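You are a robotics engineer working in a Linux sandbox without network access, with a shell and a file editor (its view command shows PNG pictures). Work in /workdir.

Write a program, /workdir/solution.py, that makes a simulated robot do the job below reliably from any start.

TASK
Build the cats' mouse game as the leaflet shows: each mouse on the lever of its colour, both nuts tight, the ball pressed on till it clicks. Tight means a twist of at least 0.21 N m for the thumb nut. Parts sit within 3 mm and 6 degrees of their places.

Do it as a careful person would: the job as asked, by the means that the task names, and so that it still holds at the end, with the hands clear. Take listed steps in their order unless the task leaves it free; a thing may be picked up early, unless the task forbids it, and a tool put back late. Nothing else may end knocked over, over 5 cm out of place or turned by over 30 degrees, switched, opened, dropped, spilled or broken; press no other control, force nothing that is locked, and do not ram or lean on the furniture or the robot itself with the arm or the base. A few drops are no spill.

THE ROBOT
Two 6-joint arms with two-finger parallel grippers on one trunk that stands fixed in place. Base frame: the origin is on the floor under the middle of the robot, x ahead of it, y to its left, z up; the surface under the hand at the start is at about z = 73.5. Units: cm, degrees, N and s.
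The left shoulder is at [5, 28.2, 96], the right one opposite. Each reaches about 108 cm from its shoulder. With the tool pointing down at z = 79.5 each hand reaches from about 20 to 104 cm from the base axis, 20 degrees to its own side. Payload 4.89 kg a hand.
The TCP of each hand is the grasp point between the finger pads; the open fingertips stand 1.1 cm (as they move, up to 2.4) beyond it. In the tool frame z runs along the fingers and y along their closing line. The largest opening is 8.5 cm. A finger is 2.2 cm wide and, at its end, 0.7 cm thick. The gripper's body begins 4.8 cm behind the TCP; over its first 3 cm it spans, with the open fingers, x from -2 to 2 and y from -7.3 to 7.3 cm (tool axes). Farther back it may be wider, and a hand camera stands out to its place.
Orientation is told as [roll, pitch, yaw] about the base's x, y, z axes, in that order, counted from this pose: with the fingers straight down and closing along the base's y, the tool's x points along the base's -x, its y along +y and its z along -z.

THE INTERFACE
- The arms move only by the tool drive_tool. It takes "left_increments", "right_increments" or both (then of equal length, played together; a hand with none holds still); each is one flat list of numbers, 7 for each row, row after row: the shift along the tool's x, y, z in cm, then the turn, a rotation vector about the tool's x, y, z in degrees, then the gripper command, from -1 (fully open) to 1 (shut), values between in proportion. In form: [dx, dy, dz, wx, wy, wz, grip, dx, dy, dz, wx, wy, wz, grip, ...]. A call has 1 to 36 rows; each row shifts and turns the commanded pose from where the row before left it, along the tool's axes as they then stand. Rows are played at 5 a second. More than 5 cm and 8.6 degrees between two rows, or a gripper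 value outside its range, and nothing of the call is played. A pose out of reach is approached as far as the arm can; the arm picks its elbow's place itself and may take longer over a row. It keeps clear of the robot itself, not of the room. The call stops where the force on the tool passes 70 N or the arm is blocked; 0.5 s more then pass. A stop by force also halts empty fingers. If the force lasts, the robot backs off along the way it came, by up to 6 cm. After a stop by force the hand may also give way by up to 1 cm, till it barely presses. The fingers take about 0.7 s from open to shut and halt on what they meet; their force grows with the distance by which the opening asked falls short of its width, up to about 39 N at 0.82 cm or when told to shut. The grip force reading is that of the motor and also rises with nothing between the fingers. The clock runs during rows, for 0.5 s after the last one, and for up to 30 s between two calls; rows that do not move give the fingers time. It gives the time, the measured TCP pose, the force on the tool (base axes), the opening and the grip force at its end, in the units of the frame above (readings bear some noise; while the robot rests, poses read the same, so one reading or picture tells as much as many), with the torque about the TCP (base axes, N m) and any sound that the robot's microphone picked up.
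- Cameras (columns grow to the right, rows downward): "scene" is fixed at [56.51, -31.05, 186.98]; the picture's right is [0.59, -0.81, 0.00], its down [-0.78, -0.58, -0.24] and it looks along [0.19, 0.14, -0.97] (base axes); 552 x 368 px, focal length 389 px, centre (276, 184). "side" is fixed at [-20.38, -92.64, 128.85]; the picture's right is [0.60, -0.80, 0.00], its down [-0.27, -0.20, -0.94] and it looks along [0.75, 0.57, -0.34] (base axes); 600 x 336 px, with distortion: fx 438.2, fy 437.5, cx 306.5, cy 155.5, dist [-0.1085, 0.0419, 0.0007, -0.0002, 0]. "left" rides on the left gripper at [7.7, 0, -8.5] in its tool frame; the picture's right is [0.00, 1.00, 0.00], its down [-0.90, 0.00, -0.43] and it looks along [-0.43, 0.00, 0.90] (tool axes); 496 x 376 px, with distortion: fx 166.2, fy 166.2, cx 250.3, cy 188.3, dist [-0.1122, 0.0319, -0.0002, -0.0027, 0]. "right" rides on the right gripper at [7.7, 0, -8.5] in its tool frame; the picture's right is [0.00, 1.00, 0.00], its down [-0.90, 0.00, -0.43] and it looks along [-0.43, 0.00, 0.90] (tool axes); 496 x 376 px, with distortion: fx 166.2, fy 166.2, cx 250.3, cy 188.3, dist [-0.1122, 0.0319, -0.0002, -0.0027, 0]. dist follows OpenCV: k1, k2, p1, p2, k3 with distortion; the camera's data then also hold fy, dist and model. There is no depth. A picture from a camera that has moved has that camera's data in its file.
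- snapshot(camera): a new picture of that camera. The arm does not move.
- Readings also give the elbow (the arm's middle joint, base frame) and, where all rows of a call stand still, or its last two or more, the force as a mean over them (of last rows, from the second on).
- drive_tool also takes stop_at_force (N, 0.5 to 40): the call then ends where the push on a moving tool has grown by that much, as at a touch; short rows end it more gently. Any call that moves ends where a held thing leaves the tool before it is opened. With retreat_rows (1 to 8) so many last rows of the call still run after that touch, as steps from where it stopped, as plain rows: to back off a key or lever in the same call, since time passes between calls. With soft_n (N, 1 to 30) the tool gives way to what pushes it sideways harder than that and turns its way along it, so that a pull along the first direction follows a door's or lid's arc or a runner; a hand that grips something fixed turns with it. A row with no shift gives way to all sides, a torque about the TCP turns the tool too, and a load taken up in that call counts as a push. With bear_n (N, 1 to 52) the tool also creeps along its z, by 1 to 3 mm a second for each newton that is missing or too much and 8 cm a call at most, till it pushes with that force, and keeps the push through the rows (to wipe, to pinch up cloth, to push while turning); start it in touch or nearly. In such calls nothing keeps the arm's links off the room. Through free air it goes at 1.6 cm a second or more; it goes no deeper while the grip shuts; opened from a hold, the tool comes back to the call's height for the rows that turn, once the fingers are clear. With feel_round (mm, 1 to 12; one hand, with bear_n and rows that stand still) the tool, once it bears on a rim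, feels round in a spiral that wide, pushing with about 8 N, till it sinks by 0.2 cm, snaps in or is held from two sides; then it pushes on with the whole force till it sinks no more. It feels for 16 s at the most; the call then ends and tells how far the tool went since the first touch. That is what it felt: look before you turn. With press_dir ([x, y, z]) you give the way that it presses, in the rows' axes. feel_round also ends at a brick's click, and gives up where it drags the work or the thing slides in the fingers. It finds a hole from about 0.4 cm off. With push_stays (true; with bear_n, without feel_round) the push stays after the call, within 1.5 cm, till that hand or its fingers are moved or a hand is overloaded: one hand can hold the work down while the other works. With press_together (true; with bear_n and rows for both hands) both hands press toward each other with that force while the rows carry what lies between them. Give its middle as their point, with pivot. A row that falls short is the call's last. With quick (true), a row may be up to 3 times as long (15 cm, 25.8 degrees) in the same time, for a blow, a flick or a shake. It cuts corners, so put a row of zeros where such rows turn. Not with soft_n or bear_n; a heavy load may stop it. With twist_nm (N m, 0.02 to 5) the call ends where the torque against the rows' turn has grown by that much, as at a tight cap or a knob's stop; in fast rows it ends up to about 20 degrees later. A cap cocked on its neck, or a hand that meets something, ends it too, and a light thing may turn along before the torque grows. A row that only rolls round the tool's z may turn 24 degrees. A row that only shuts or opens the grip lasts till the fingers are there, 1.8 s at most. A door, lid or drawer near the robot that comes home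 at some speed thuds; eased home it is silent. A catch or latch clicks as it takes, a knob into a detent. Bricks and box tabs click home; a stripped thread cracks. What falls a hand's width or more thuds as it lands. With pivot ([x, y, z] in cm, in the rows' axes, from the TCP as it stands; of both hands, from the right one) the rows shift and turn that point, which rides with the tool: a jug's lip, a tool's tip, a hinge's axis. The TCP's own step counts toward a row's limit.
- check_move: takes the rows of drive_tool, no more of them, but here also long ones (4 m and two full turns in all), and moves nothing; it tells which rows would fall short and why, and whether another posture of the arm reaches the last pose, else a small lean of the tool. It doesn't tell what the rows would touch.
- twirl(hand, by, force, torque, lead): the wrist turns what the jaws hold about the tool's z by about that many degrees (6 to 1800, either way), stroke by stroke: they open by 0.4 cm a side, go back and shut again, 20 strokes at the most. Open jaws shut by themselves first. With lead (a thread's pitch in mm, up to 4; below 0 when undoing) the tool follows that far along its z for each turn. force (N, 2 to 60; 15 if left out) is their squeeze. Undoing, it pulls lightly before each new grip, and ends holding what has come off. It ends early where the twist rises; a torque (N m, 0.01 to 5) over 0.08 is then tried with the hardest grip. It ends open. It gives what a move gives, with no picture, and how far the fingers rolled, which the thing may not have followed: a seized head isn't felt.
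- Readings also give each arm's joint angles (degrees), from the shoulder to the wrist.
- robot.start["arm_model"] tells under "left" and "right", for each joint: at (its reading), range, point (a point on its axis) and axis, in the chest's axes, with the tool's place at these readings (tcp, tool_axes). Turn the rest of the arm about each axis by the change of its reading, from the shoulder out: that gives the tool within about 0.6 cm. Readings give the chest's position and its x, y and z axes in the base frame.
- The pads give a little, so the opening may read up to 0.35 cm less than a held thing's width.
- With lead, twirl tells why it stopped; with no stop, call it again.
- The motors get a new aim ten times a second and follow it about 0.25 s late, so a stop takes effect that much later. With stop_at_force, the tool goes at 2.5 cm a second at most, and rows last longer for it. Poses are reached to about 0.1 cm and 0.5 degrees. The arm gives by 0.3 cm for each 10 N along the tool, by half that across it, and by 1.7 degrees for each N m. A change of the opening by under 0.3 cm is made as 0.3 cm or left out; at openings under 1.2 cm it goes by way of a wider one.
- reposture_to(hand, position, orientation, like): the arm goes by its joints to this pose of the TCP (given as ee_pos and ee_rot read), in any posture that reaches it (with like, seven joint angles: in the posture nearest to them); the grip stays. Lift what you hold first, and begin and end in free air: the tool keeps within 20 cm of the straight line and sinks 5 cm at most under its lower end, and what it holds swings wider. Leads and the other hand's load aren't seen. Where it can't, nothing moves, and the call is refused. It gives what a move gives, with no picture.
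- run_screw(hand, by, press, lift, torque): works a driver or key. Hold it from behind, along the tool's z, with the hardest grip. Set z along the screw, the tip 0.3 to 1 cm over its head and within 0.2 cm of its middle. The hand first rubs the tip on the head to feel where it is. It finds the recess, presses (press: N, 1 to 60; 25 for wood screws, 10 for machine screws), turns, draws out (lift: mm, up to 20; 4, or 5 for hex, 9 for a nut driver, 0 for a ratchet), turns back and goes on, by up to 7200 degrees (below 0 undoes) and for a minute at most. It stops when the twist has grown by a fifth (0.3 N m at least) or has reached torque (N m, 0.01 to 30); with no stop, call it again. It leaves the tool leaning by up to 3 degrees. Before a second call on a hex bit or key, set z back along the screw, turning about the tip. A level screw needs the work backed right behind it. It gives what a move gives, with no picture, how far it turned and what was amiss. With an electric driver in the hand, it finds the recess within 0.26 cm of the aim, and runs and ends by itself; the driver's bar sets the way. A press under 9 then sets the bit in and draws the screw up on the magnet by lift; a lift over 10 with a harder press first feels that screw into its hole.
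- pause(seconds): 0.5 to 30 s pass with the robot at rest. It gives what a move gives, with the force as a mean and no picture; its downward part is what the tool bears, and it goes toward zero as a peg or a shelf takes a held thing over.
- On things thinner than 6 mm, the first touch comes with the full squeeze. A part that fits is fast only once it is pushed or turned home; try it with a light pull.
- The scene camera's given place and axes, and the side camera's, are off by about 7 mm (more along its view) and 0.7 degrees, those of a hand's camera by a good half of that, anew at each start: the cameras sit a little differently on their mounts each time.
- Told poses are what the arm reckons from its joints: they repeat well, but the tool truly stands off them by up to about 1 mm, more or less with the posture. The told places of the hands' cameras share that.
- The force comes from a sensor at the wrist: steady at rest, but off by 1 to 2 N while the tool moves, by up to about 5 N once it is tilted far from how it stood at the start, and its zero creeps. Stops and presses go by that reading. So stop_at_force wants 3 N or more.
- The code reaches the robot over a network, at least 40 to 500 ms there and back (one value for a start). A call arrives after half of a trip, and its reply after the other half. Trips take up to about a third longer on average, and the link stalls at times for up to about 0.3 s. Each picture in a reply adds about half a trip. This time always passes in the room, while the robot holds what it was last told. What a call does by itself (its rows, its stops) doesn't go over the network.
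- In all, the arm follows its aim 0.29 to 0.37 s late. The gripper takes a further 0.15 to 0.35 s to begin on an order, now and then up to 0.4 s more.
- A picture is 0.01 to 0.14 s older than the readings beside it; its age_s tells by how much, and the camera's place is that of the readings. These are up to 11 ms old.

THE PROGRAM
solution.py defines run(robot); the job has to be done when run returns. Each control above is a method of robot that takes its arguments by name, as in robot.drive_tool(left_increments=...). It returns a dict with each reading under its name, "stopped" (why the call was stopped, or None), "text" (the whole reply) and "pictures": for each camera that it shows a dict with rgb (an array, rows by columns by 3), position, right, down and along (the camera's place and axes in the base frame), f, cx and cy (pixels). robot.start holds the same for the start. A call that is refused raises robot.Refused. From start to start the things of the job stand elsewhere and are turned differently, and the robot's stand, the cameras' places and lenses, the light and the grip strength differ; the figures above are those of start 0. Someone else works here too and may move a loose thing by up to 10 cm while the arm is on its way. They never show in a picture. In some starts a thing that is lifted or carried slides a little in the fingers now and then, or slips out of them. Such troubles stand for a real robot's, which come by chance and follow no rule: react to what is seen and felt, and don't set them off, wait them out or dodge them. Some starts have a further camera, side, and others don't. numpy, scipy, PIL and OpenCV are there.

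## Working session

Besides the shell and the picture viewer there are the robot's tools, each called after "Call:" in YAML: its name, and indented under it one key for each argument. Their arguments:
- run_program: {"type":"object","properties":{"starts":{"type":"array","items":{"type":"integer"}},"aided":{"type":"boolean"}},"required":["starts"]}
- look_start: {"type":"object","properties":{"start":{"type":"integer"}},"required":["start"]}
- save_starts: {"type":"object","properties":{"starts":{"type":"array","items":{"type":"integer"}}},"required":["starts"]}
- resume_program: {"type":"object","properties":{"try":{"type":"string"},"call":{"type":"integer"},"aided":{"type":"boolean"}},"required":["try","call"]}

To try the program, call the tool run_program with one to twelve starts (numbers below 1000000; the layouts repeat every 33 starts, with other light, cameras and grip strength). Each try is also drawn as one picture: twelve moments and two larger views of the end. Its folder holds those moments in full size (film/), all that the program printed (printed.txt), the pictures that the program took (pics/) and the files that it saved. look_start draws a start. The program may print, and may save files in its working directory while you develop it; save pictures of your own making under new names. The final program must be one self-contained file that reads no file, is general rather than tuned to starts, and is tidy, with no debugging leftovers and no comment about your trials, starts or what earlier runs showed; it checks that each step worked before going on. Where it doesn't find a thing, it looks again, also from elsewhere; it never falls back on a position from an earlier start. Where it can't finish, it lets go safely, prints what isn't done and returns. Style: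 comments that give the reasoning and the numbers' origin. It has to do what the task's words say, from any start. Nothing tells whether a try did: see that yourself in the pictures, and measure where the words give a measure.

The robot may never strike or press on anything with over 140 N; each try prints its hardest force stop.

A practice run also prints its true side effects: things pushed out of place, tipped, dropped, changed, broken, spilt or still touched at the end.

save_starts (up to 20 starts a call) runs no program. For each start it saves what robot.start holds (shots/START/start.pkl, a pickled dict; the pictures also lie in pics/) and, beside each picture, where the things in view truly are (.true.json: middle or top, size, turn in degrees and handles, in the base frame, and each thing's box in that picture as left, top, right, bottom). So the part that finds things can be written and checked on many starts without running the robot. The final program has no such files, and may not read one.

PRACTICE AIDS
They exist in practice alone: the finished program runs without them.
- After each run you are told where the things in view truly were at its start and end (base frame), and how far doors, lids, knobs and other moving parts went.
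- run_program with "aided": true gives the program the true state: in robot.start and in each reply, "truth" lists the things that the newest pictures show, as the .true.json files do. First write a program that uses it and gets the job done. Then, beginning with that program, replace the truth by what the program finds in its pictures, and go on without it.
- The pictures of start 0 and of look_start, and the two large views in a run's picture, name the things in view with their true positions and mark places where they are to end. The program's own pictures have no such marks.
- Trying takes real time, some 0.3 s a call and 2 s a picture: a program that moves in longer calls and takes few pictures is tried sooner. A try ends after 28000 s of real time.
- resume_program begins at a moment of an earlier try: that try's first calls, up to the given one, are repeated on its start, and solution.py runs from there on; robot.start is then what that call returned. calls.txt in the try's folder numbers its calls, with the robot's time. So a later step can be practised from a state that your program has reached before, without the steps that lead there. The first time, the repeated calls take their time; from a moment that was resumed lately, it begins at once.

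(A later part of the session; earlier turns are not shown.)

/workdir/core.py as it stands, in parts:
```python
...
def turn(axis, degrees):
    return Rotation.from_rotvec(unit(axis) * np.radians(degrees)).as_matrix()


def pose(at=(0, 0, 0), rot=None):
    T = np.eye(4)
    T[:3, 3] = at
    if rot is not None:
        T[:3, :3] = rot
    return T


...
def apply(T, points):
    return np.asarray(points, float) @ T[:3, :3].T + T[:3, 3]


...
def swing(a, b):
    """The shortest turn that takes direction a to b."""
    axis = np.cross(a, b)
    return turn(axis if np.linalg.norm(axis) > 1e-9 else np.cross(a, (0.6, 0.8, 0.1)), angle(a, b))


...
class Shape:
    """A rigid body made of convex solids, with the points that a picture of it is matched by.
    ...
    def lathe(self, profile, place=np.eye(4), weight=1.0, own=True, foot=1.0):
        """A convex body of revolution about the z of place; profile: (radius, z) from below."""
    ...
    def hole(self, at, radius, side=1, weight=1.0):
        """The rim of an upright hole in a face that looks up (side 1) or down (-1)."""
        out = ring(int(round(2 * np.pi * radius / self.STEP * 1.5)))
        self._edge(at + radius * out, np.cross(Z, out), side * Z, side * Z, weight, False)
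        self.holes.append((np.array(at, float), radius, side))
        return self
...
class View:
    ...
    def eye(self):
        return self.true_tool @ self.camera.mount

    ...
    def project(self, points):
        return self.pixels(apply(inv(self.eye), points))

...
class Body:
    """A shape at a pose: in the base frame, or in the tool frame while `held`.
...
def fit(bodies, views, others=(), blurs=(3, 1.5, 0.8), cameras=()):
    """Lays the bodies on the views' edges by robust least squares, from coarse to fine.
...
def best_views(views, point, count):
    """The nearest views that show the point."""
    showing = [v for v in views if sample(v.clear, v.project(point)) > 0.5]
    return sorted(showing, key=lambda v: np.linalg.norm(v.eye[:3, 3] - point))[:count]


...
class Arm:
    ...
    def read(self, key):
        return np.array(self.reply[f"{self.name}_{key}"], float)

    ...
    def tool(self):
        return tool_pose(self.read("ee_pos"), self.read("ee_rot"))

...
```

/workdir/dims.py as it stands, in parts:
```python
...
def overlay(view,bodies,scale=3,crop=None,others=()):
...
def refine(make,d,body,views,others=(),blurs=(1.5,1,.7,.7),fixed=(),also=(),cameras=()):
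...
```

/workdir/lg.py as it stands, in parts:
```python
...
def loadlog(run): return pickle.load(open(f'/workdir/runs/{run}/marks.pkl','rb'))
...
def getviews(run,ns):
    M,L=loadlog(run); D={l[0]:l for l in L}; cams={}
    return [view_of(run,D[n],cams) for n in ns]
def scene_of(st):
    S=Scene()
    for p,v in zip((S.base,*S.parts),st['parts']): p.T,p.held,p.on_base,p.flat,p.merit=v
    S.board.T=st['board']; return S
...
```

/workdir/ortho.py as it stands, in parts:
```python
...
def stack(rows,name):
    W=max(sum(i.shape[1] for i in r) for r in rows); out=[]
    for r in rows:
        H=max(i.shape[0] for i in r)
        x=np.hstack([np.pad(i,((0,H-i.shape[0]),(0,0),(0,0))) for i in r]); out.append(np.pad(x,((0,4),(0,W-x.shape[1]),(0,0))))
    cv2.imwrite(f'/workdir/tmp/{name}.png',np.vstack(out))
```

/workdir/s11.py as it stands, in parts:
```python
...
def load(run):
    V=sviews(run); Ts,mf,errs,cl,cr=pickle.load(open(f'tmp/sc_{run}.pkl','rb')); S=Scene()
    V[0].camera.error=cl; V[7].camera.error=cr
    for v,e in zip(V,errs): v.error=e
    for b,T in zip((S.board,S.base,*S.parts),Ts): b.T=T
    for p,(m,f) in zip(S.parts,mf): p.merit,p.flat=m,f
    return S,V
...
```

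View /workdir/tmp/a.png

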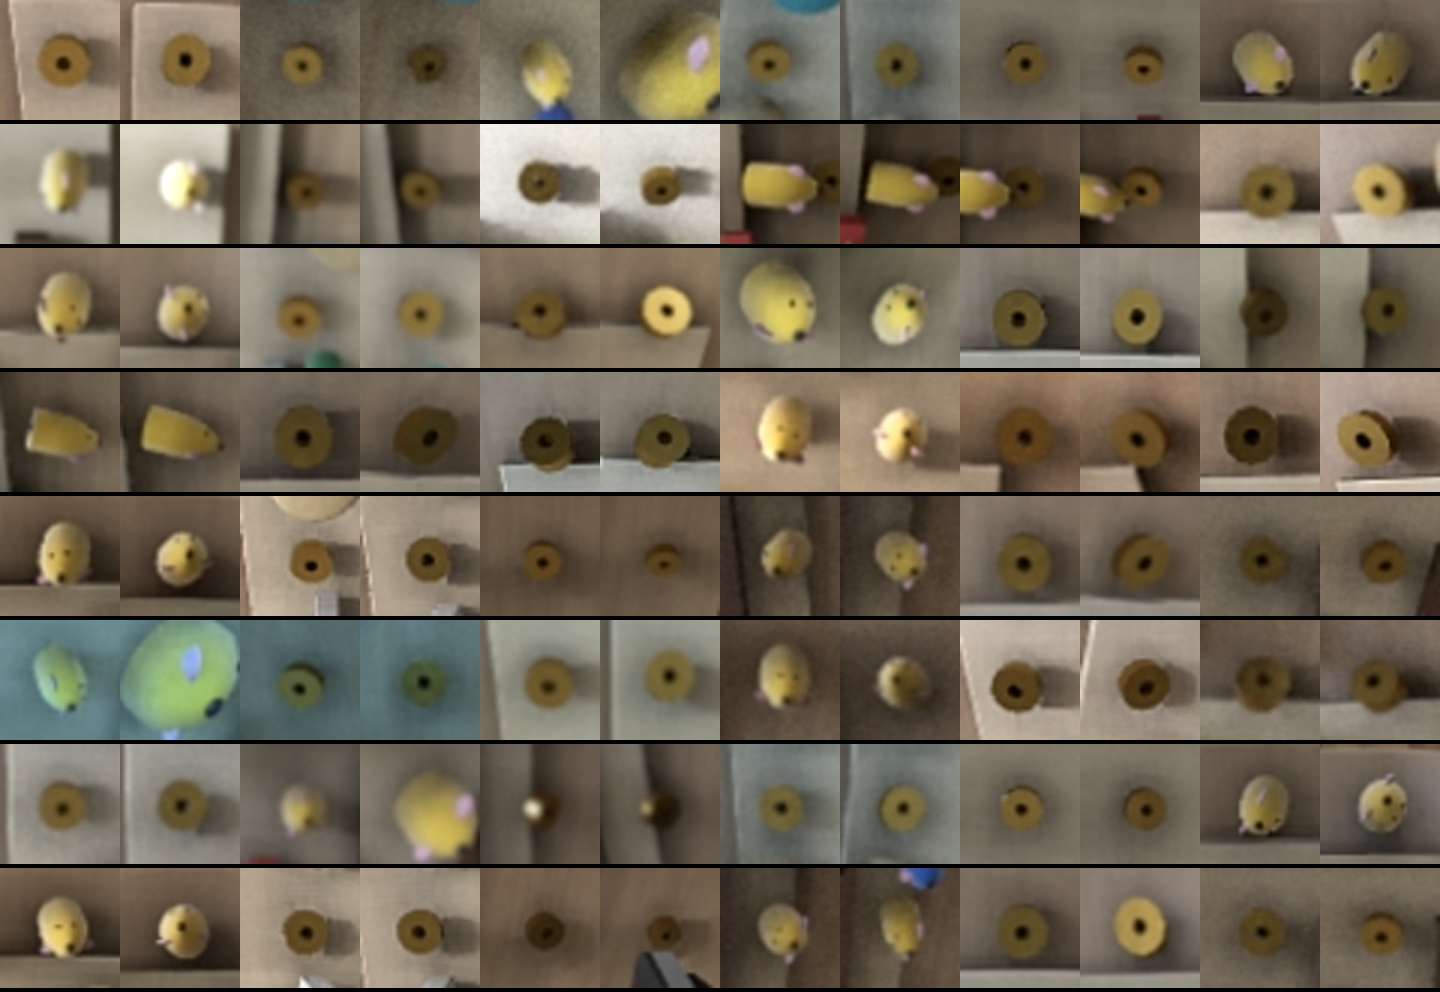

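```bash
cd /workdir; cat > s12.py <<'EOF'
from s11 import *
from lg import getviews
S,V=load('016_start0'); q=np.array((88.8,28.2,74.6)); M,L=loadlog('016_start0')
ns=[l[0] for l in L if l[1]=='snapshot']
W=getviews('016_start0',ns[:150])
row=[]
for v in best_views(W,q,8):
    u=v.project(q).astype(int); im=np.pad(v.rgb,((20,20),(20,20),(0,0)))[u[1]:u[1]+40,u[0]:u[0]+40,::-1]; row.append(cv2.resize(im,None,fx=5,fy=5,interpolation=cv2.INTER_CUBIC)); print(v.n,v.eye[:3,3]-q)
r2=[]
import json
for f in 'left','scene','side':
    im=cv2.imread(f'start0/pics/000_{f}.png'); r2.append(im)
stack([row,r2],'a')
EOF
python3 s12.py
```

```text
179 [-10.16  -6.58  14.39]
176 [ 5.32  3.85 18.72]
98 [ 8.09 -4.05 19.51]
101 [ -4.21 -14.59  15.25]
174 [-12.99  -6.54  18.6 ]
96 [-10.14 -14.56  19.59]
120 [ -4.98 -21.97  14.49]
115 [ -9.98 -21.96  19.83]
```

View /workdir/tmp/a.png

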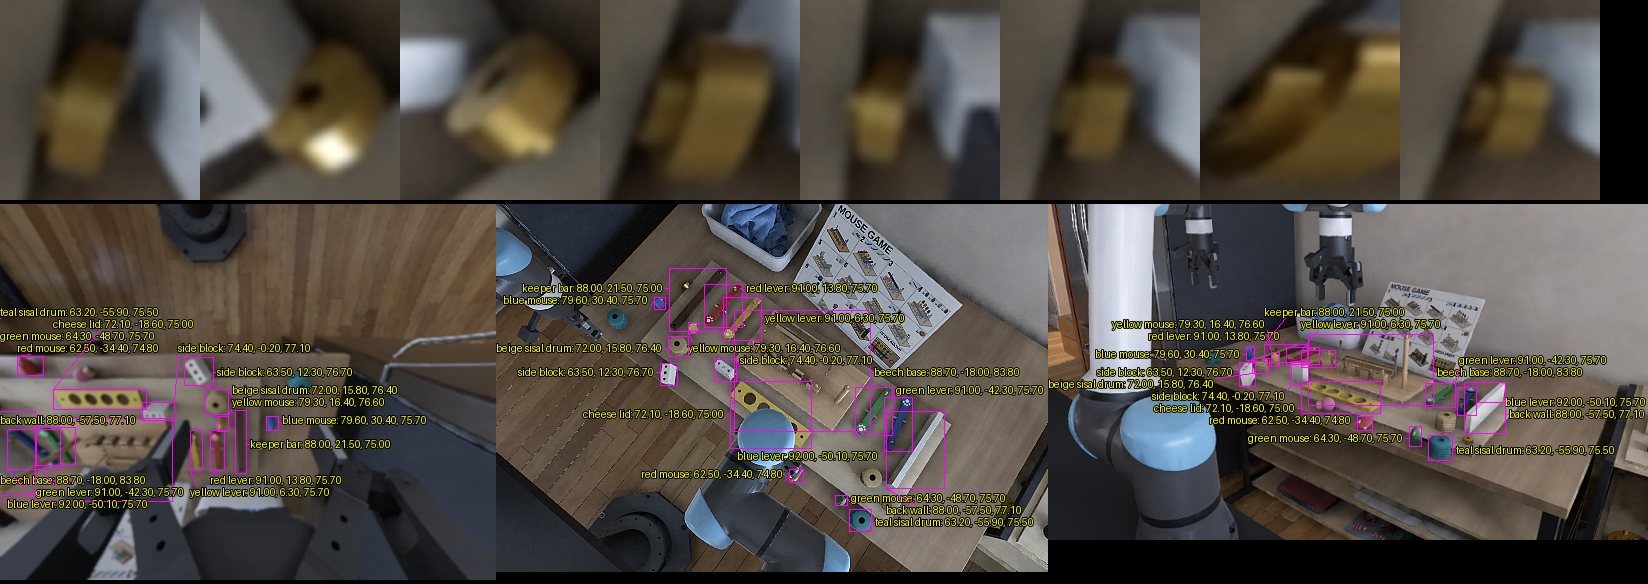

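```bash
cd /workdir; cat > s13.py <<'EOF'
from s11 import *
from lg import getviews
from dims import refine
W=getviews('016_start0',[179,176,98,101,174])
def nut(d):
    s=Shape().lathe([(d['R'],d['z0']),(d['R'],d['z1'])]).lathe([(d['r'],d['zb']),(d['r'],d['z0'])])
    return s.hole((0,0,d['z1']),d['h']).hole((0,0,d['zb']),d['h'],-1)
d=dict(R=1.36,z0=-.3,z1=.65,r=.8,zb=-.8,h=.38)
res=[]
for yaw in range(0,360,30):
  for dx in (-.5,.5):
   for dy in (-.5,.5):
    b=Body(nut(d),pose((88.8+dx,28.2+dy,74.9),turn(Z,yaw)@turn(Y,90)),(.8,.8,.5,8,8,10)); fit([b],W,(),(5,3,2,1)); res.append((b.support,b))
res.sort(key=lambda r:-r[0])
for s,b in res[:4]: print(round(s,2),b.T[:3,3],b.T[:3,2])
b=res[0][1]; refine(nut,d,b,W,fixed=('z1',),blurs=(2,1.5,1,1,.7,.7)); print(b.T[:3,2])
stack([[overlay(v,[b],8,crop=8) for v in W]],'a')
EOF
python3 s13.py
```

```text
0.58 [89.05 27.81 75.  ] [-0.04 -0.94 -0.35]
0.56 [89.18 28.19 74.95] [-0.3  -0.95  0.08]
0.54 [88.97 27.64 75.09] [-0.02 -0.97 -0.24]
0.53 [89.2  27.87 75.31] [0.92 0.07 0.37]
R=1.40 z0=-0.40 r=0.35? zb=-0.47 h=0.47? | rms 0.53 sup 0.65 [89.03 27.81 74.99] 99.77 113.1
[-0.03 -0.92 -0.39]
```

View /workdir/tmp/a.png

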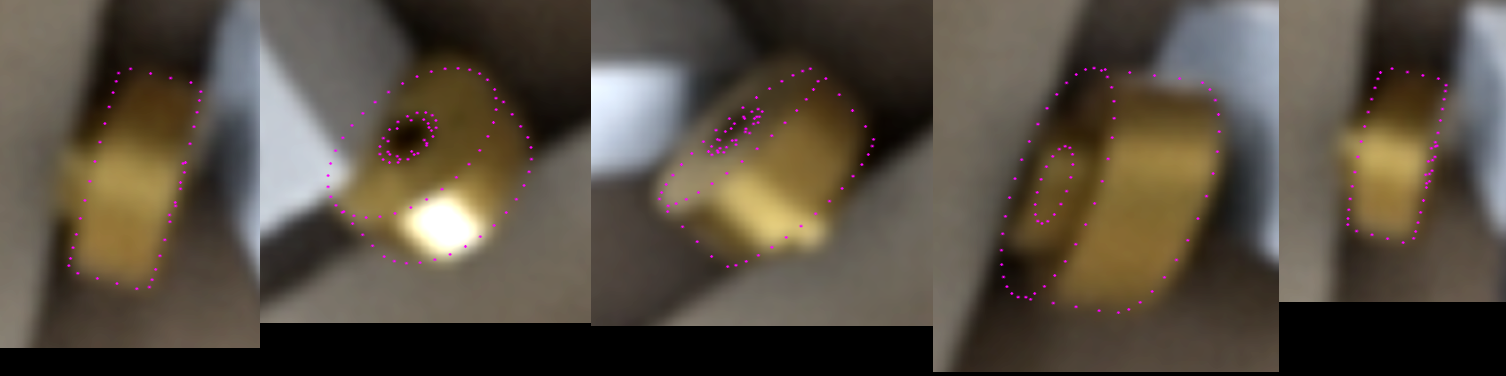

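```bash
cd /workdir; python3 - <<'EOF'
s=open('s13.py').read()
i=s.index('res=[]'); j=s.index('stack([')
s=s[:i]+'''d=dict(R=1.38,z0=-.35,z1=.65,r=.75,zb=-.85,h=.38)
b=Body(nut(d),pose((89.03,27.8,74.95),swing(Z,np.array((.03,.94,.35)))),(.8,.8,.5,8,8,10)); fit([b],W,(),(3,2,1))
refine(nut,d,b,W,fixed=('z1',),blurs=(2,1.5,1,1,.7,.7)); print(b.T[:3,2], apply(b.T,b.shape.cloud)[:,2].min())
rows=[[overlay(v,[b],8,crop=8) for v in W]]
for run,ns in ('016_start14',[422,424,427]),('016_start14',[451,453,456]):
    W=getviews(run,ns); S=scene_of(W[-1].state); p=min([p for p in S.parts if p.sort=='nut'],key=lambda p:np.linalg.norm(p.centre-W[-1].tool[:3,3]))
    e=dict(d); b=Body(nut(d),p.T,(.3,.3,.3,1,1,1)); refine(nut,e,b,W,fixed=('z1','r','zb')); print(p.T[:3,3]); rows.append([overlay(v,[b],8,crop=8) for v in W])
stack([rows[0],rows[1]+rows[2]],'a')
'''
open('s13.py','w').write(s.replace('import getviews','import getviews,scene_of'))
EOF
python3 s13.py
```

```text
R=1.37 z0=-0.37 r=0.76? zb=-0.83 h=0.39? | rms 0.5 sup 0.68 [89.05 27.68 74.91] -2.8 61.2
[0.01 0.88 0.48] 73.53316370487326
R=1.35? z0=-0.41? h=0.35? | rms 0.71 sup 0.21 [83.36 -6.02 78.38] -0.12 0.7
[83.01 -5.95 78.42]Traceback (most recent call last):
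  File "/workdir/s13.py", line 15, in <module>
    e=dict(d); b=Body(nut(d),p.T,(.3,.3,.3,1,1,1)); refine(nut,e,b,W,fixed=('z1','r','zb')); print(p.T[:3,3]); rows.append([overlay(v,[b],8,crop=8) for v in W])
                                                    ~~~~~~^^^^^^^^^^^^^^^^^^^^^^^^^^^^^^^^^
  File "/workdir/dims.py", line 65, in refine
    J=np.vstack(Js);r=np.concatenate(rs);w=np.concatenate(ws)
    return _nx.concatenate(arrs, 0, dtype=dtype, casting=casting)
           ~~~~~~~~~~~~~~~^^^^^^^^^^^^^^^^^^^^^^^^^^^^^^^^^^^^^^^
ValueError: need at least one array to concatenate
```

View /workdir/tmp/a.png

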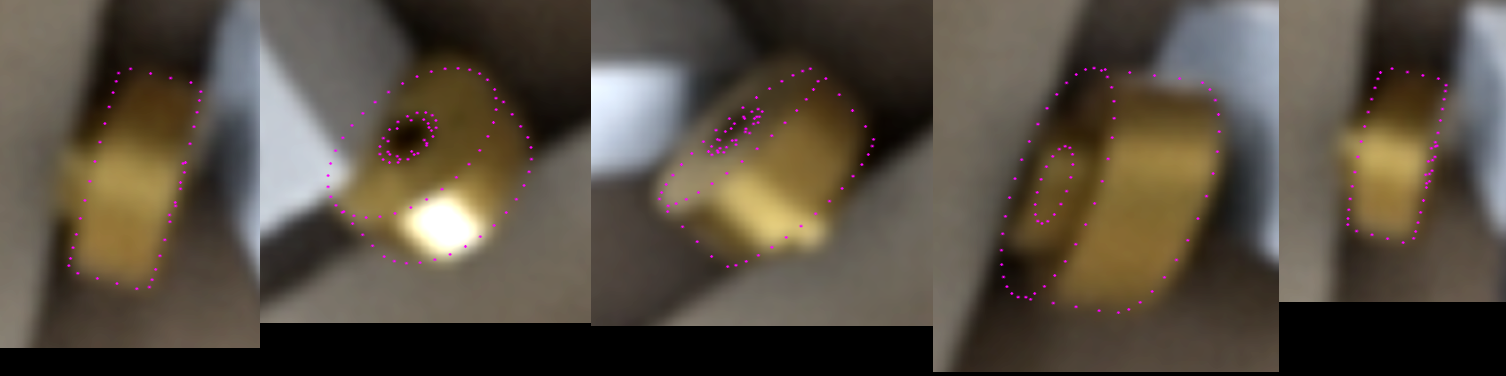

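```bash
cd /workdir; ls; wc -l src/*
```

```text
__pycache__
all6.sh
b1.py
b2.py
b3.py
b4.py
b5.py
b6.py
b7.py
b8.py
ba.py
build.sh
core.py
data.py
dims.py
ed.py
exp
exp.sh
geo.py
h1.py
kin.py
leaf.py
lg.py
m1.py
m2.py
m3.py
m4.py
mini.py
o1.py
o2.py
ortho.py
p1.py
p2.py
pics
runs
s1.py
s10.py
s11.py
s12.py
s13.py
s2.py
s3.py
s4.py
s5.py
s6.py
s7.py
s8.py
s9.py
sheet.py
shots
solution.py
src
start0
things.py
tmp
up.py
  169 src/10_geometry.py
  168 src/20_parts.py
  256 src/30_vision.py
  157 src/40_find.py
  229 src/45_scene.py
  114 src/50_arm.py
  208 src/60_plan.py
   19 src/65_steps.py
  231 src/70_hands.py
  255 src/80_build.py
   84 src/99_debug.py
 1890 total
```

```bash
cd /workdir; cat src/10_geometry.py src/20_parts.py
```

```text
from collections import namedtuple
from functools import lru_cache
from itertools import product

import cv2
import numpy as np
from scipy.ndimage import gaussian_filter1d
from scipy.spatial import ConvexHull
from scipy.spatial.transform import Rotation

# ----------------------------------------------------------------------------------------------
# Geometry. Lengths are cm, angles degrees, poses 4 x 4 matrices in the robot's base frame.
# ----------------------------------------------------------------------------------------------

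X, Y, Z = np.eye(3)


def unit(v):
    v = np.asarray(v, float)
    return v / (np.linalg.norm(v, axis=-1, keepdims=True) + 1e-12)


def turn(axis, degrees):
    return Rotation.from_rotvec(unit(axis) * np.radians(degrees)).as_matrix()


def pose(at=(0, 0, 0), rot=None):
    T = np.eye(4)
    T[:3, 3] = at
    if rot is not None:
        T[:3, :3] = rot
    return T


def inv(T):
    return pose(-T[:3, :3].T @ T[:3, 3], T[:3, :3].T)


def apply(T, points):
    return np.asarray(points, float) @ T[:3, :3].T + T[:3, 3]


def shifted(T, by):
    return pose(T[:3, 3] + by, T[:3, :3])


def rotvec(R):
    return Rotation.from_matrix(R).as_rotvec(degrees=True)


def turned(T, vector, about):
    """T after a turn (rotation vector in base axes) about a point."""
    R = Rotation.from_rotvec(vector, degrees=True).as_matrix()
    return pose(about + R @ (T[:3, 3] - about), R @ T[:3, :3])


def apart(A, B):
    """Distance and angle between two poses."""
    return np.linalg.norm(A[:3, 3] - B[:3, 3]), np.linalg.norm(rotvec(A[:3, :3].T @ B[:3, :3]))


def between(A, B, share):
    rot = Rotation.from_rotvec(rotvec(A[:3, :3].T @ B[:3, :3]) * share, degrees=True)
    return pose(A[:3, 3] + share * (B[:3, 3] - A[:3, 3]), A[:3, :3] @ rot.as_matrix())


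def angle(a, b):
    return np.degrees(np.arccos(np.clip(unit(a) @ unit(b), -1, 1)))


def heading(T):
    return np.degrees(np.arctan2(T[1, 0], T[0, 0]))


def wrap(degrees, period=360):
    return (degrees + period / 2) % period - period / 2


def swing(a, b):
    """The shortest turn that takes direction a to b."""
    axis = np.cross(a, b)
    return turn(axis if np.linalg.norm(axis) > 1e-9 else np.cross(a, (0.6, 0.8, 0.1)), angle(a, b))


def ring(count):
    a = (np.arange(count) + 0.5) * 2 * np.pi / count
    return np.c_[np.cos(a), np.sin(a), np.zeros(count)]


def spaced(low, high, step):
    count = max(1, int(round((high - low) / step + 1e-3)))
    return low + (np.arange(count) + 0.5) * (high - low) / count


class Shape:
    """A rigid body made of convex solids, with the points that a picture of it is matched by.

    edges: rows of point, tangent, normals of the two faces that meet there, weight, own colour?
    skin:  rows of point, normal, weight, own colour?; on round faces, where outlines may fall
    """

    STEP = 0.25

    def __init__(self):
        self.edges, self.skin = np.zeros((0, 14)), np.zeros((0, 8))
        self.solids, self.corners, self.holes, self.cloud = [], [], [], np.zeros((0, 3))

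    def _edge(self, points, tangents, first, second, weight, own):
        n = len(points)
        columns = [np.broadcast_to(c, (n, 3)) for c in (points, tangents, first, second)]
        self.edges = np.r_[self.edges, np.c_[(*columns, np.full(n, weight), np.full(n, own))]]

    def solid(self, corners):
        """A convex solid that hides and obstructs, given by its corners."""
        corners = np.asarray(corners, float)
        planes = np.unique(np.round(ConvexHull(corners).equations, 5) + 0.0, axis=0)
        middle = (corners.max(0) + corners.min(0)) / 2
        self.corners.append(corners)
        self.solids.append((planes, middle, np.linalg.norm(corners - middle, axis=1).max()))
        return self

    def box(self, x, y, z, weight=1.0, own=True, foot=1.0):
        """foot weighs the lower edges, which may lie in a contact shadow or be no edges at all."""
        span, axes = np.array([x, y, z], float), np.eye(3)
        for k in range(3):
            a, b = (k + 1) % 3, (k + 2) % 3
            along = spaced(*span[k], self.STEP)[:, None] * axes[k]
            for i in (0, 1):
                for j in (0, 1):
                    low = (a == 2 and i == 0) or (b == 2 and j == 0)
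                    self._edge(along + span[a, i] * axes[a] + span[b, j] * axes[b], axes[k],
                               (2 * i - 1) * axes[a], (2 * j - 1) * axes[b],
                               weight * (foot if low else 1), own)
        ticks = [np.linspace(*s, int(np.ceil((s[1] - s[0]) / 0.6)) + 1) for s in span]
        grid = np.stack(np.meshgrid(*ticks), -1).reshape(-1, 3)
        self.cloud = np.r_[self.cloud, grid[np.isclose(grid[..., None], span).any((1, 2))]]
        return self.solid([(i, j, k) for i in x for j in y for k in z])

    def lathe(self, profile, place=np.eye(4), weight=1.0, own=True, foot=1.0):
        """A convex body of revolution about the z of place; profile: (radius, z) from below."""
        profile = np.array(profile, float)
        R, around = place[:3, :3], ring(64)
        outline = np.r_[[[0, profile[0, 1]]], profile, [[0, profile[-1, 1]]]]
        normals = unit(np.diff(outline, axis=0)[:, ::-1] * (1, -1))
        for k, (r, z) in enumerate(profile):
            if r > 0.15 and normals[k] @ normals[k + 1] < 0.8:
                out = ring(int(round(2 * np.pi * r / self.STEP)))
                faces = [(n[0] * out + n[1] * Z) @ R.T for n in normals[k:k + 2]]
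                self._edge(apply(place, r * out + z * Z), np.cross(Z, out) @ R.T, *faces,
                           weight * (foot if k == 0 else 1), own)
        for a, b, n in zip(profile, profile[1:], normals[1:]):
            length = np.linalg.norm(b - a)
            for s in spaced(0, 1, self.STEP / length):
                r, z = a + s * (b - a)
                rows = np.c_[apply(place, r * around + z * Z), (n[0] * around + n[1] * Z) @ R.T,
                             np.full(64, weight), np.full(64, own)]
                self.skin = np.r_[self.skin, rows]
        for a, b in zip(outline, outline[1:]):
            for s in np.linspace(0, 1, int(np.linalg.norm(b - a) / 0.6) + 2)[1:]:
                r, z = a + s * (b - a)
                self.cloud = np.r_[self.cloud, apply(place, r * ring(int(r * 9) + 5) + z * Z)]
        return self.solid(apply(place, np.vstack([r * ring(12) + z * Z for r, z in profile])))

    def hole(self, at, radius, side=1, weight=1.0):
        """The rim of an upright hole in a face that looks up (side 1) or down (-1)."""
        out = ring(int(round(2 * np.pi * radius / self.STEP * 1.5)))
        self._edge(at + radius * out, np.cross(Z, out), side * Z, side * Z, weight, False)
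        self.holes.append((np.array(at, float), radius, side))
        return self
# ----------------------------------------------------------------------------------------------
# The hand and the parts, as measured in close-up pictures. Edges are bevelled, so the sizes that
# match the pictures are some 0.04 cm under the round figures.
# ----------------------------------------------------------------------------------------------


def finger_reach(opening):
    """How far the fingertips stand beyond the TCP: they swing on links, out as they close.
    Measured by touching the table at these openings."""
    return np.interp(opening, (0, 0.9, 2.1, 3.4, 5.1, 6.85, 7.7, 8.5),
                     (2.36, 2.38, 2.35, 2.26, 2.02, 1.64, 1.38, 1.06))


def gripper(opening):
    return _gripper(round(float(opening), 1))


@lru_cache(maxsize=None)
def _gripper(opening):
    """The hand in the tool frame. Its first two solids are the fingers."""
    half, tip = opening / 2, finger_reach(opening)
    hand = Shape()
    finger = [(half, tip), (half + 0.72, tip), (half + 1.3, tip - 3.8), (half, tip - 3.8)]
    links = [(half + 0.2, tip - 3.8), (half + 1.3, tip - 3.5), (half + 3.0, tip - 4.2),
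             (7.0, np.interp(opening, (0, 8.5), (-6.2, -8.8))), (4, -9), (0.6, -9), (0.6, -5.5)]
    for section, width in (finger, 1.1), (links, 1.95):
        for s in (-1, 1):
            hand.solid([(x, s * y, z) for x in (-width, width) for y, z in section])
    hand.solid([(x, y, z) for x in (-2, 2) for y in (-3.3, 3.3) for z in (-4.8, -9)])  # palm
    return hand


# What lies behind the camera's view: the gripper's body, its plug box, the camera on its stalk.
HAND_BACK = Shape().solid(np.vstack([3.9 * ring(10) + z * Z for z in (-8.7, -20)]))
HAND_BACK.solid([(x, y, z) for x in (-5.7, -3) for y in (-1.3, 1.3) for z in (-8, -12)])
HAND_BACK.solid([(x, y, z) for y in (-1.6, 1.6) for x, z in [
    (6.6, -8.6), (9.3, -7.9), (10.3, -10.7), (7.6, -11.6), (3.5, -12.3), (3.5, -11)]])

# Places on the base: x points away from the paws, y from the post to the red lever, and the
# origin is under the middle of the plate.
PLATE = 1.4  # its thickness
MIDDLE = 4.5  # y of the middle of the four lanes
LANES = {"red": 12.0, "yellow": 7.0, "green": 2.0, "blue": -3.0}  # the leaflet's order
AXLE_X, STUD_X, WALL_X = -3.0, 4.5, 8.6
ENDS = (MIDDLE + 11.3, MIDDLE - 11.3)  # y of the keeper's pegs and of the studs
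POST = (-2.0, -14.0)


def base_shape():
    base = Shape().box((-9.95, 9.95), (-18, 18), (0, PLATE - 0.2), foot=0.3)  # well rounded
    bearings = [(-1.37, 1.37), (3.63, 6.37), (-6.37, -3.63), (8.64, 12.47), (-12.47, -8.64)]
    for span in np.add(bearings, MIDDLE):
        for cheek in (-1.2, -0.43), (0.43, 1.2):
            base.box(np.add(cheek, AXLE_X), span, (PLATE, 4.53), foot=0)
    for y, out in zip(ENDS, (1, -1)):
        base.lathe([(0.36, 4.5), (0.36, 6.05)], pose((AXLE_X, y, 0)), foot=0)
        base.lathe([(0.36, PLATE), (0.36, 9.12)], pose((STUD_X, y, 0)), foot=0)
        for x in (-1.8, 1.8):
            base.lathe([(0.22, PLATE), (0.22, 2.1)], pose((STUD_X + x, y, 0)), foot=0)
        base.box((7.72, 9.46), sorted((y + 1.3 * out, y + 1.8 * out)), (PLATE, 2.1), foot=0)
    base.box((5.4, 6.6), (MIDDLE - 9.5, MIDDLE + 9.5), (PLATE, 2.73), foot=0)  # the levers' rest
    base.box((7.15, 7.72), (MIDDLE - 9.5, MIDDLE + 9.5), (PLATE, 2.1), foot=0)
    base.box((9.46, 10.0), (MIDDLE - 13.1, MIDDLE + 13.1), (PLATE, 2.1), foot=0)
    base.lathe([(0.8, PLATE), (0.8, 17.3)], pose((*POST, 0)), foot=0)
    return base.lathe([(0.41, 17.3), (0.41, 18.65)], pose((*POST, 0)), foot=0)


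def lever_shape():
    """The paw is at -x, the mouse's peg at +x."""
    lever = Shape().box((-8.05, 8.22), (-1, 1), (0, 1.03), foot=0.3)
    lever.lathe([(1.57, 1.03), (1.57, 1.53)], pose((-6.68, 0, 0)))
    lever.lathe([(0.36, 1.03), (0.36, 2.55)], pose((6.2, 0, 0)), own=False, foot=0)
    return lever.lathe([(0.27, -2.05), (0.27, 2.05)], pose((-1.3, 0, 0.65), turn(X, 90)), own=False)


def slab(x, y, z, holes=()):
    """A box with its origin in the middle and through holes given as (x, y, radius)."""
    shape = Shape().box((-x / 2, x / 2), (-y / 2, y / 2), (-z / 2, z / 2), foot=0.3)
    for hx, hy, radius in holes:
        for side in (1, -1):
            shape.hole((hx, hy, side * z / 2), radius, side)
    return shape


def washer(radius, height, bore):
    shape = Shape().lathe([(radius, -height / 2), (radius, height / 2)], foot=0.3)
    return shape.hole((0, 0, height / 2), bore).hole((0, 0, -height / 2), bore, -1)


# Points on a mouse's ears and eyes. It looks along -x, at the paw of its lever.
EARS = np.array([(0.5, side * y, z) for side in (1, -1)
                 for y, z in ((1.05, 3.65), (1.1, 3.4), (1.3, 3.5), (1.3, 3.2))])
EYES = np.array([(-0.88, side * 0.41, 3.59) for side in (1, -1)])


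def mouse_shape():
    return Shape().lathe([(1.33, 0), (1.35, 1.2), (1.35, 2.2), (1.2, 2.8), (0.98, 3.4), (0.75, 3.9),
                          (0.45, 4.3), (0.2, 4.5)], foot=0.3).hole((0, 0, 0), 0.45, -1)


def ball_shape(weight=1.0):
    """The origin is the ball's centre; the collar points to -z. weight is that of the sphere."""
    a = np.radians(np.linspace(-42, 90, 13))
    ball = Shape().lathe(1.99 * np.c_[np.cos(a), np.sin(a)], weight=weight, foot=0)
    return ball.lathe([(1.32, -2.84), (1.32, -1.4)], own=False).hole((0, 0, -2.84), 0.45, -1)


class Kind:
    """What all parts of one sort share.

    same:  the turns that leave it looking and fitting as before
    rests: the ways it can lie on a flat top, the way it is built in first: its turn, and the
           height at which its outline is sharpest from above
    grips: point and direction of each line along which the fingers may close, and the width there
    depths: how far past that line the fingertips may go
    soft:  whether the grip squashes it
    """

    def __init__(self, shape, same, rests, grips, depths, round_=False, soft=False):
        self.shape, self.grips, self.depths = shape, grips, depths
        self.round, self.soft = round_, soft
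        self.middle = (shape.cloud.min(0) + shape.cloud.max(0)) / 2
        self.size = np.linalg.norm(shape.cloud, axis=1).max()
        self.same = np.array([pose(rot=R) for R in same])
        self.rests = [(pose((0, 0, -(shape.cloud @ R[2]).min()), R), level) for R, level in rests]


LEVEL = np.eye(3)
HALF_TURNS = [LEVEL, turn(X, 180), turn(Y, 180), turn(Z, 180)]
SPINS = [turn(Z, a) for a in range(0, 360, 15)]
FLIPS_AND_SPINS = SPINS + [R @ turn(X, 180) for R in SPINS]

THIN = (-0.2, 0, 0.15, 0.3, 0.4)  # a flat part leaves the fingertips little room over the table

KINDS = {
    "base": Kind(base_shape(), [LEVEL], [(LEVEL, PLATE)],
                 [((AXLE_X, MIDDLE - 5, 3.6), *way) for way in ((Y, 2.75), (X, 2.4))], (0.5, 1.0)),
    "lever": Kind(lever_shape(), [LEVEL], [(LEVEL, 1.1)],
                  [((x, 0, 0.52), Y, 2.0) for x in (2.2, 4.0, -3.7)], THIN),
    "keeper": Kind(slab(2.36, 24.94, 1.16, [(0, y, 0.45) for y in (-11.3, 11.3)]), HALF_TURNS,
                   [(LEVEL, 1.2)], [((0, y, 0), X, 2.4) for y in (0, 5, -5)], THIN),
    "mouse": Kind(mouse_shape(), [LEVEL], [(LEVEL, 2.2), (turn(Y, 92), 1.5)],
                  [((0, 0, 1.5), R[1], 2.7) for R in SPINS[:12]], (0.3, 0.6, 1.0), round_=True),
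    "block": Kind(slab(5.54, 2.38, 5.44, [(0, 0, 0.43), (-1.8, 0, 0.33), (1.8, 0, 0.33)]),
                  HALF_TURNS, [(LEVEL, 5.5), (turn(X, 90), 2.4), (turn(Y, 90), 5.6)],
                  [((0, 0, 0), X, 5.6), ((0, 0, 0), Y, 2.4)], (-0.6, -0.3, 0, 0.3)),
    "wall": Kind(slab(1.55, 24.8, 5.47), HALF_TURNS, [(LEVEL, 5.5), (turn(Y, 90), 1.6)],
                 [((0, y, 1.5), X, 1.6) for y in (0, 3, -3, 6, -6)], (0, 0.5, 1.0)),
    "lid": Kind(slab(5.58, 25.58, 1.16, [(0, y, 1.81) for y in (-7.5, -2.5, 2.5, 7.5)]
                     + [(0, y, 0.42) for y in (-11.3, 11.3)]), HALF_TURNS,
                [(LEVEL, 1.2)], [((0, y, 0), X, 5.6) for y in (0, 5, -5)], THIN),
    "nut": Kind(washer(1.36, 1.3, 0.38), FLIPS_AND_SPINS, [(LEVEL, 1.3)], [((0, 0, 0), Y, 2.8)],
                THIN, round_=True),
    "drum": Kind(washer(2.55, 3.93, 0.84), FLIPS_AND_SPINS, [(LEVEL, 4.0), (turn(Y, 90), 3.0)],
                 [((0, 0, 0), Y, 5.2)], (0.4, 0.8, 1.2), round_=True),
    # Lying, the ball leans on its collar's rim: 2.84 cos 75 + 1.32 sin 75 is its radius.
    "ball": Kind(ball_shape(), SPINS, [(LEVEL, 3.0), (turn(Y, 75), 2.2)], [((0, 0, 0), Y, 4.0)],
                 (0.8, 1.1, 1.4), round_=True, soft=True),
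}

# Colours as ln(red / green), ln(green / blue) and ln(brightness), less those of the wood around.
COLOURS = {
    "red": (0.7, -0.14, -0.4), "yellow": (0.04, 0.52, 0.05), "green": (-0.68, 0.28, -0.35),
    "blue": (-0.5, -0.66, -0.35), "teal": (-0.68, -0.23, -0.3), "beige": (-0.01, 0.09, 0.06),
    "white": (-0.12, -0.16, 0.45), "brown": (0.12, 0.0, -0.56), "cheese": (-0.01, 0.37, 0.19),
    "brass": (0.08, 0.4, -0.35), "pink": (0.25, -0.3, 0.1), "beech": (0.04, 0.04, 0.07),
    "ear": (0.12, -0.28, 0.2),
}
```

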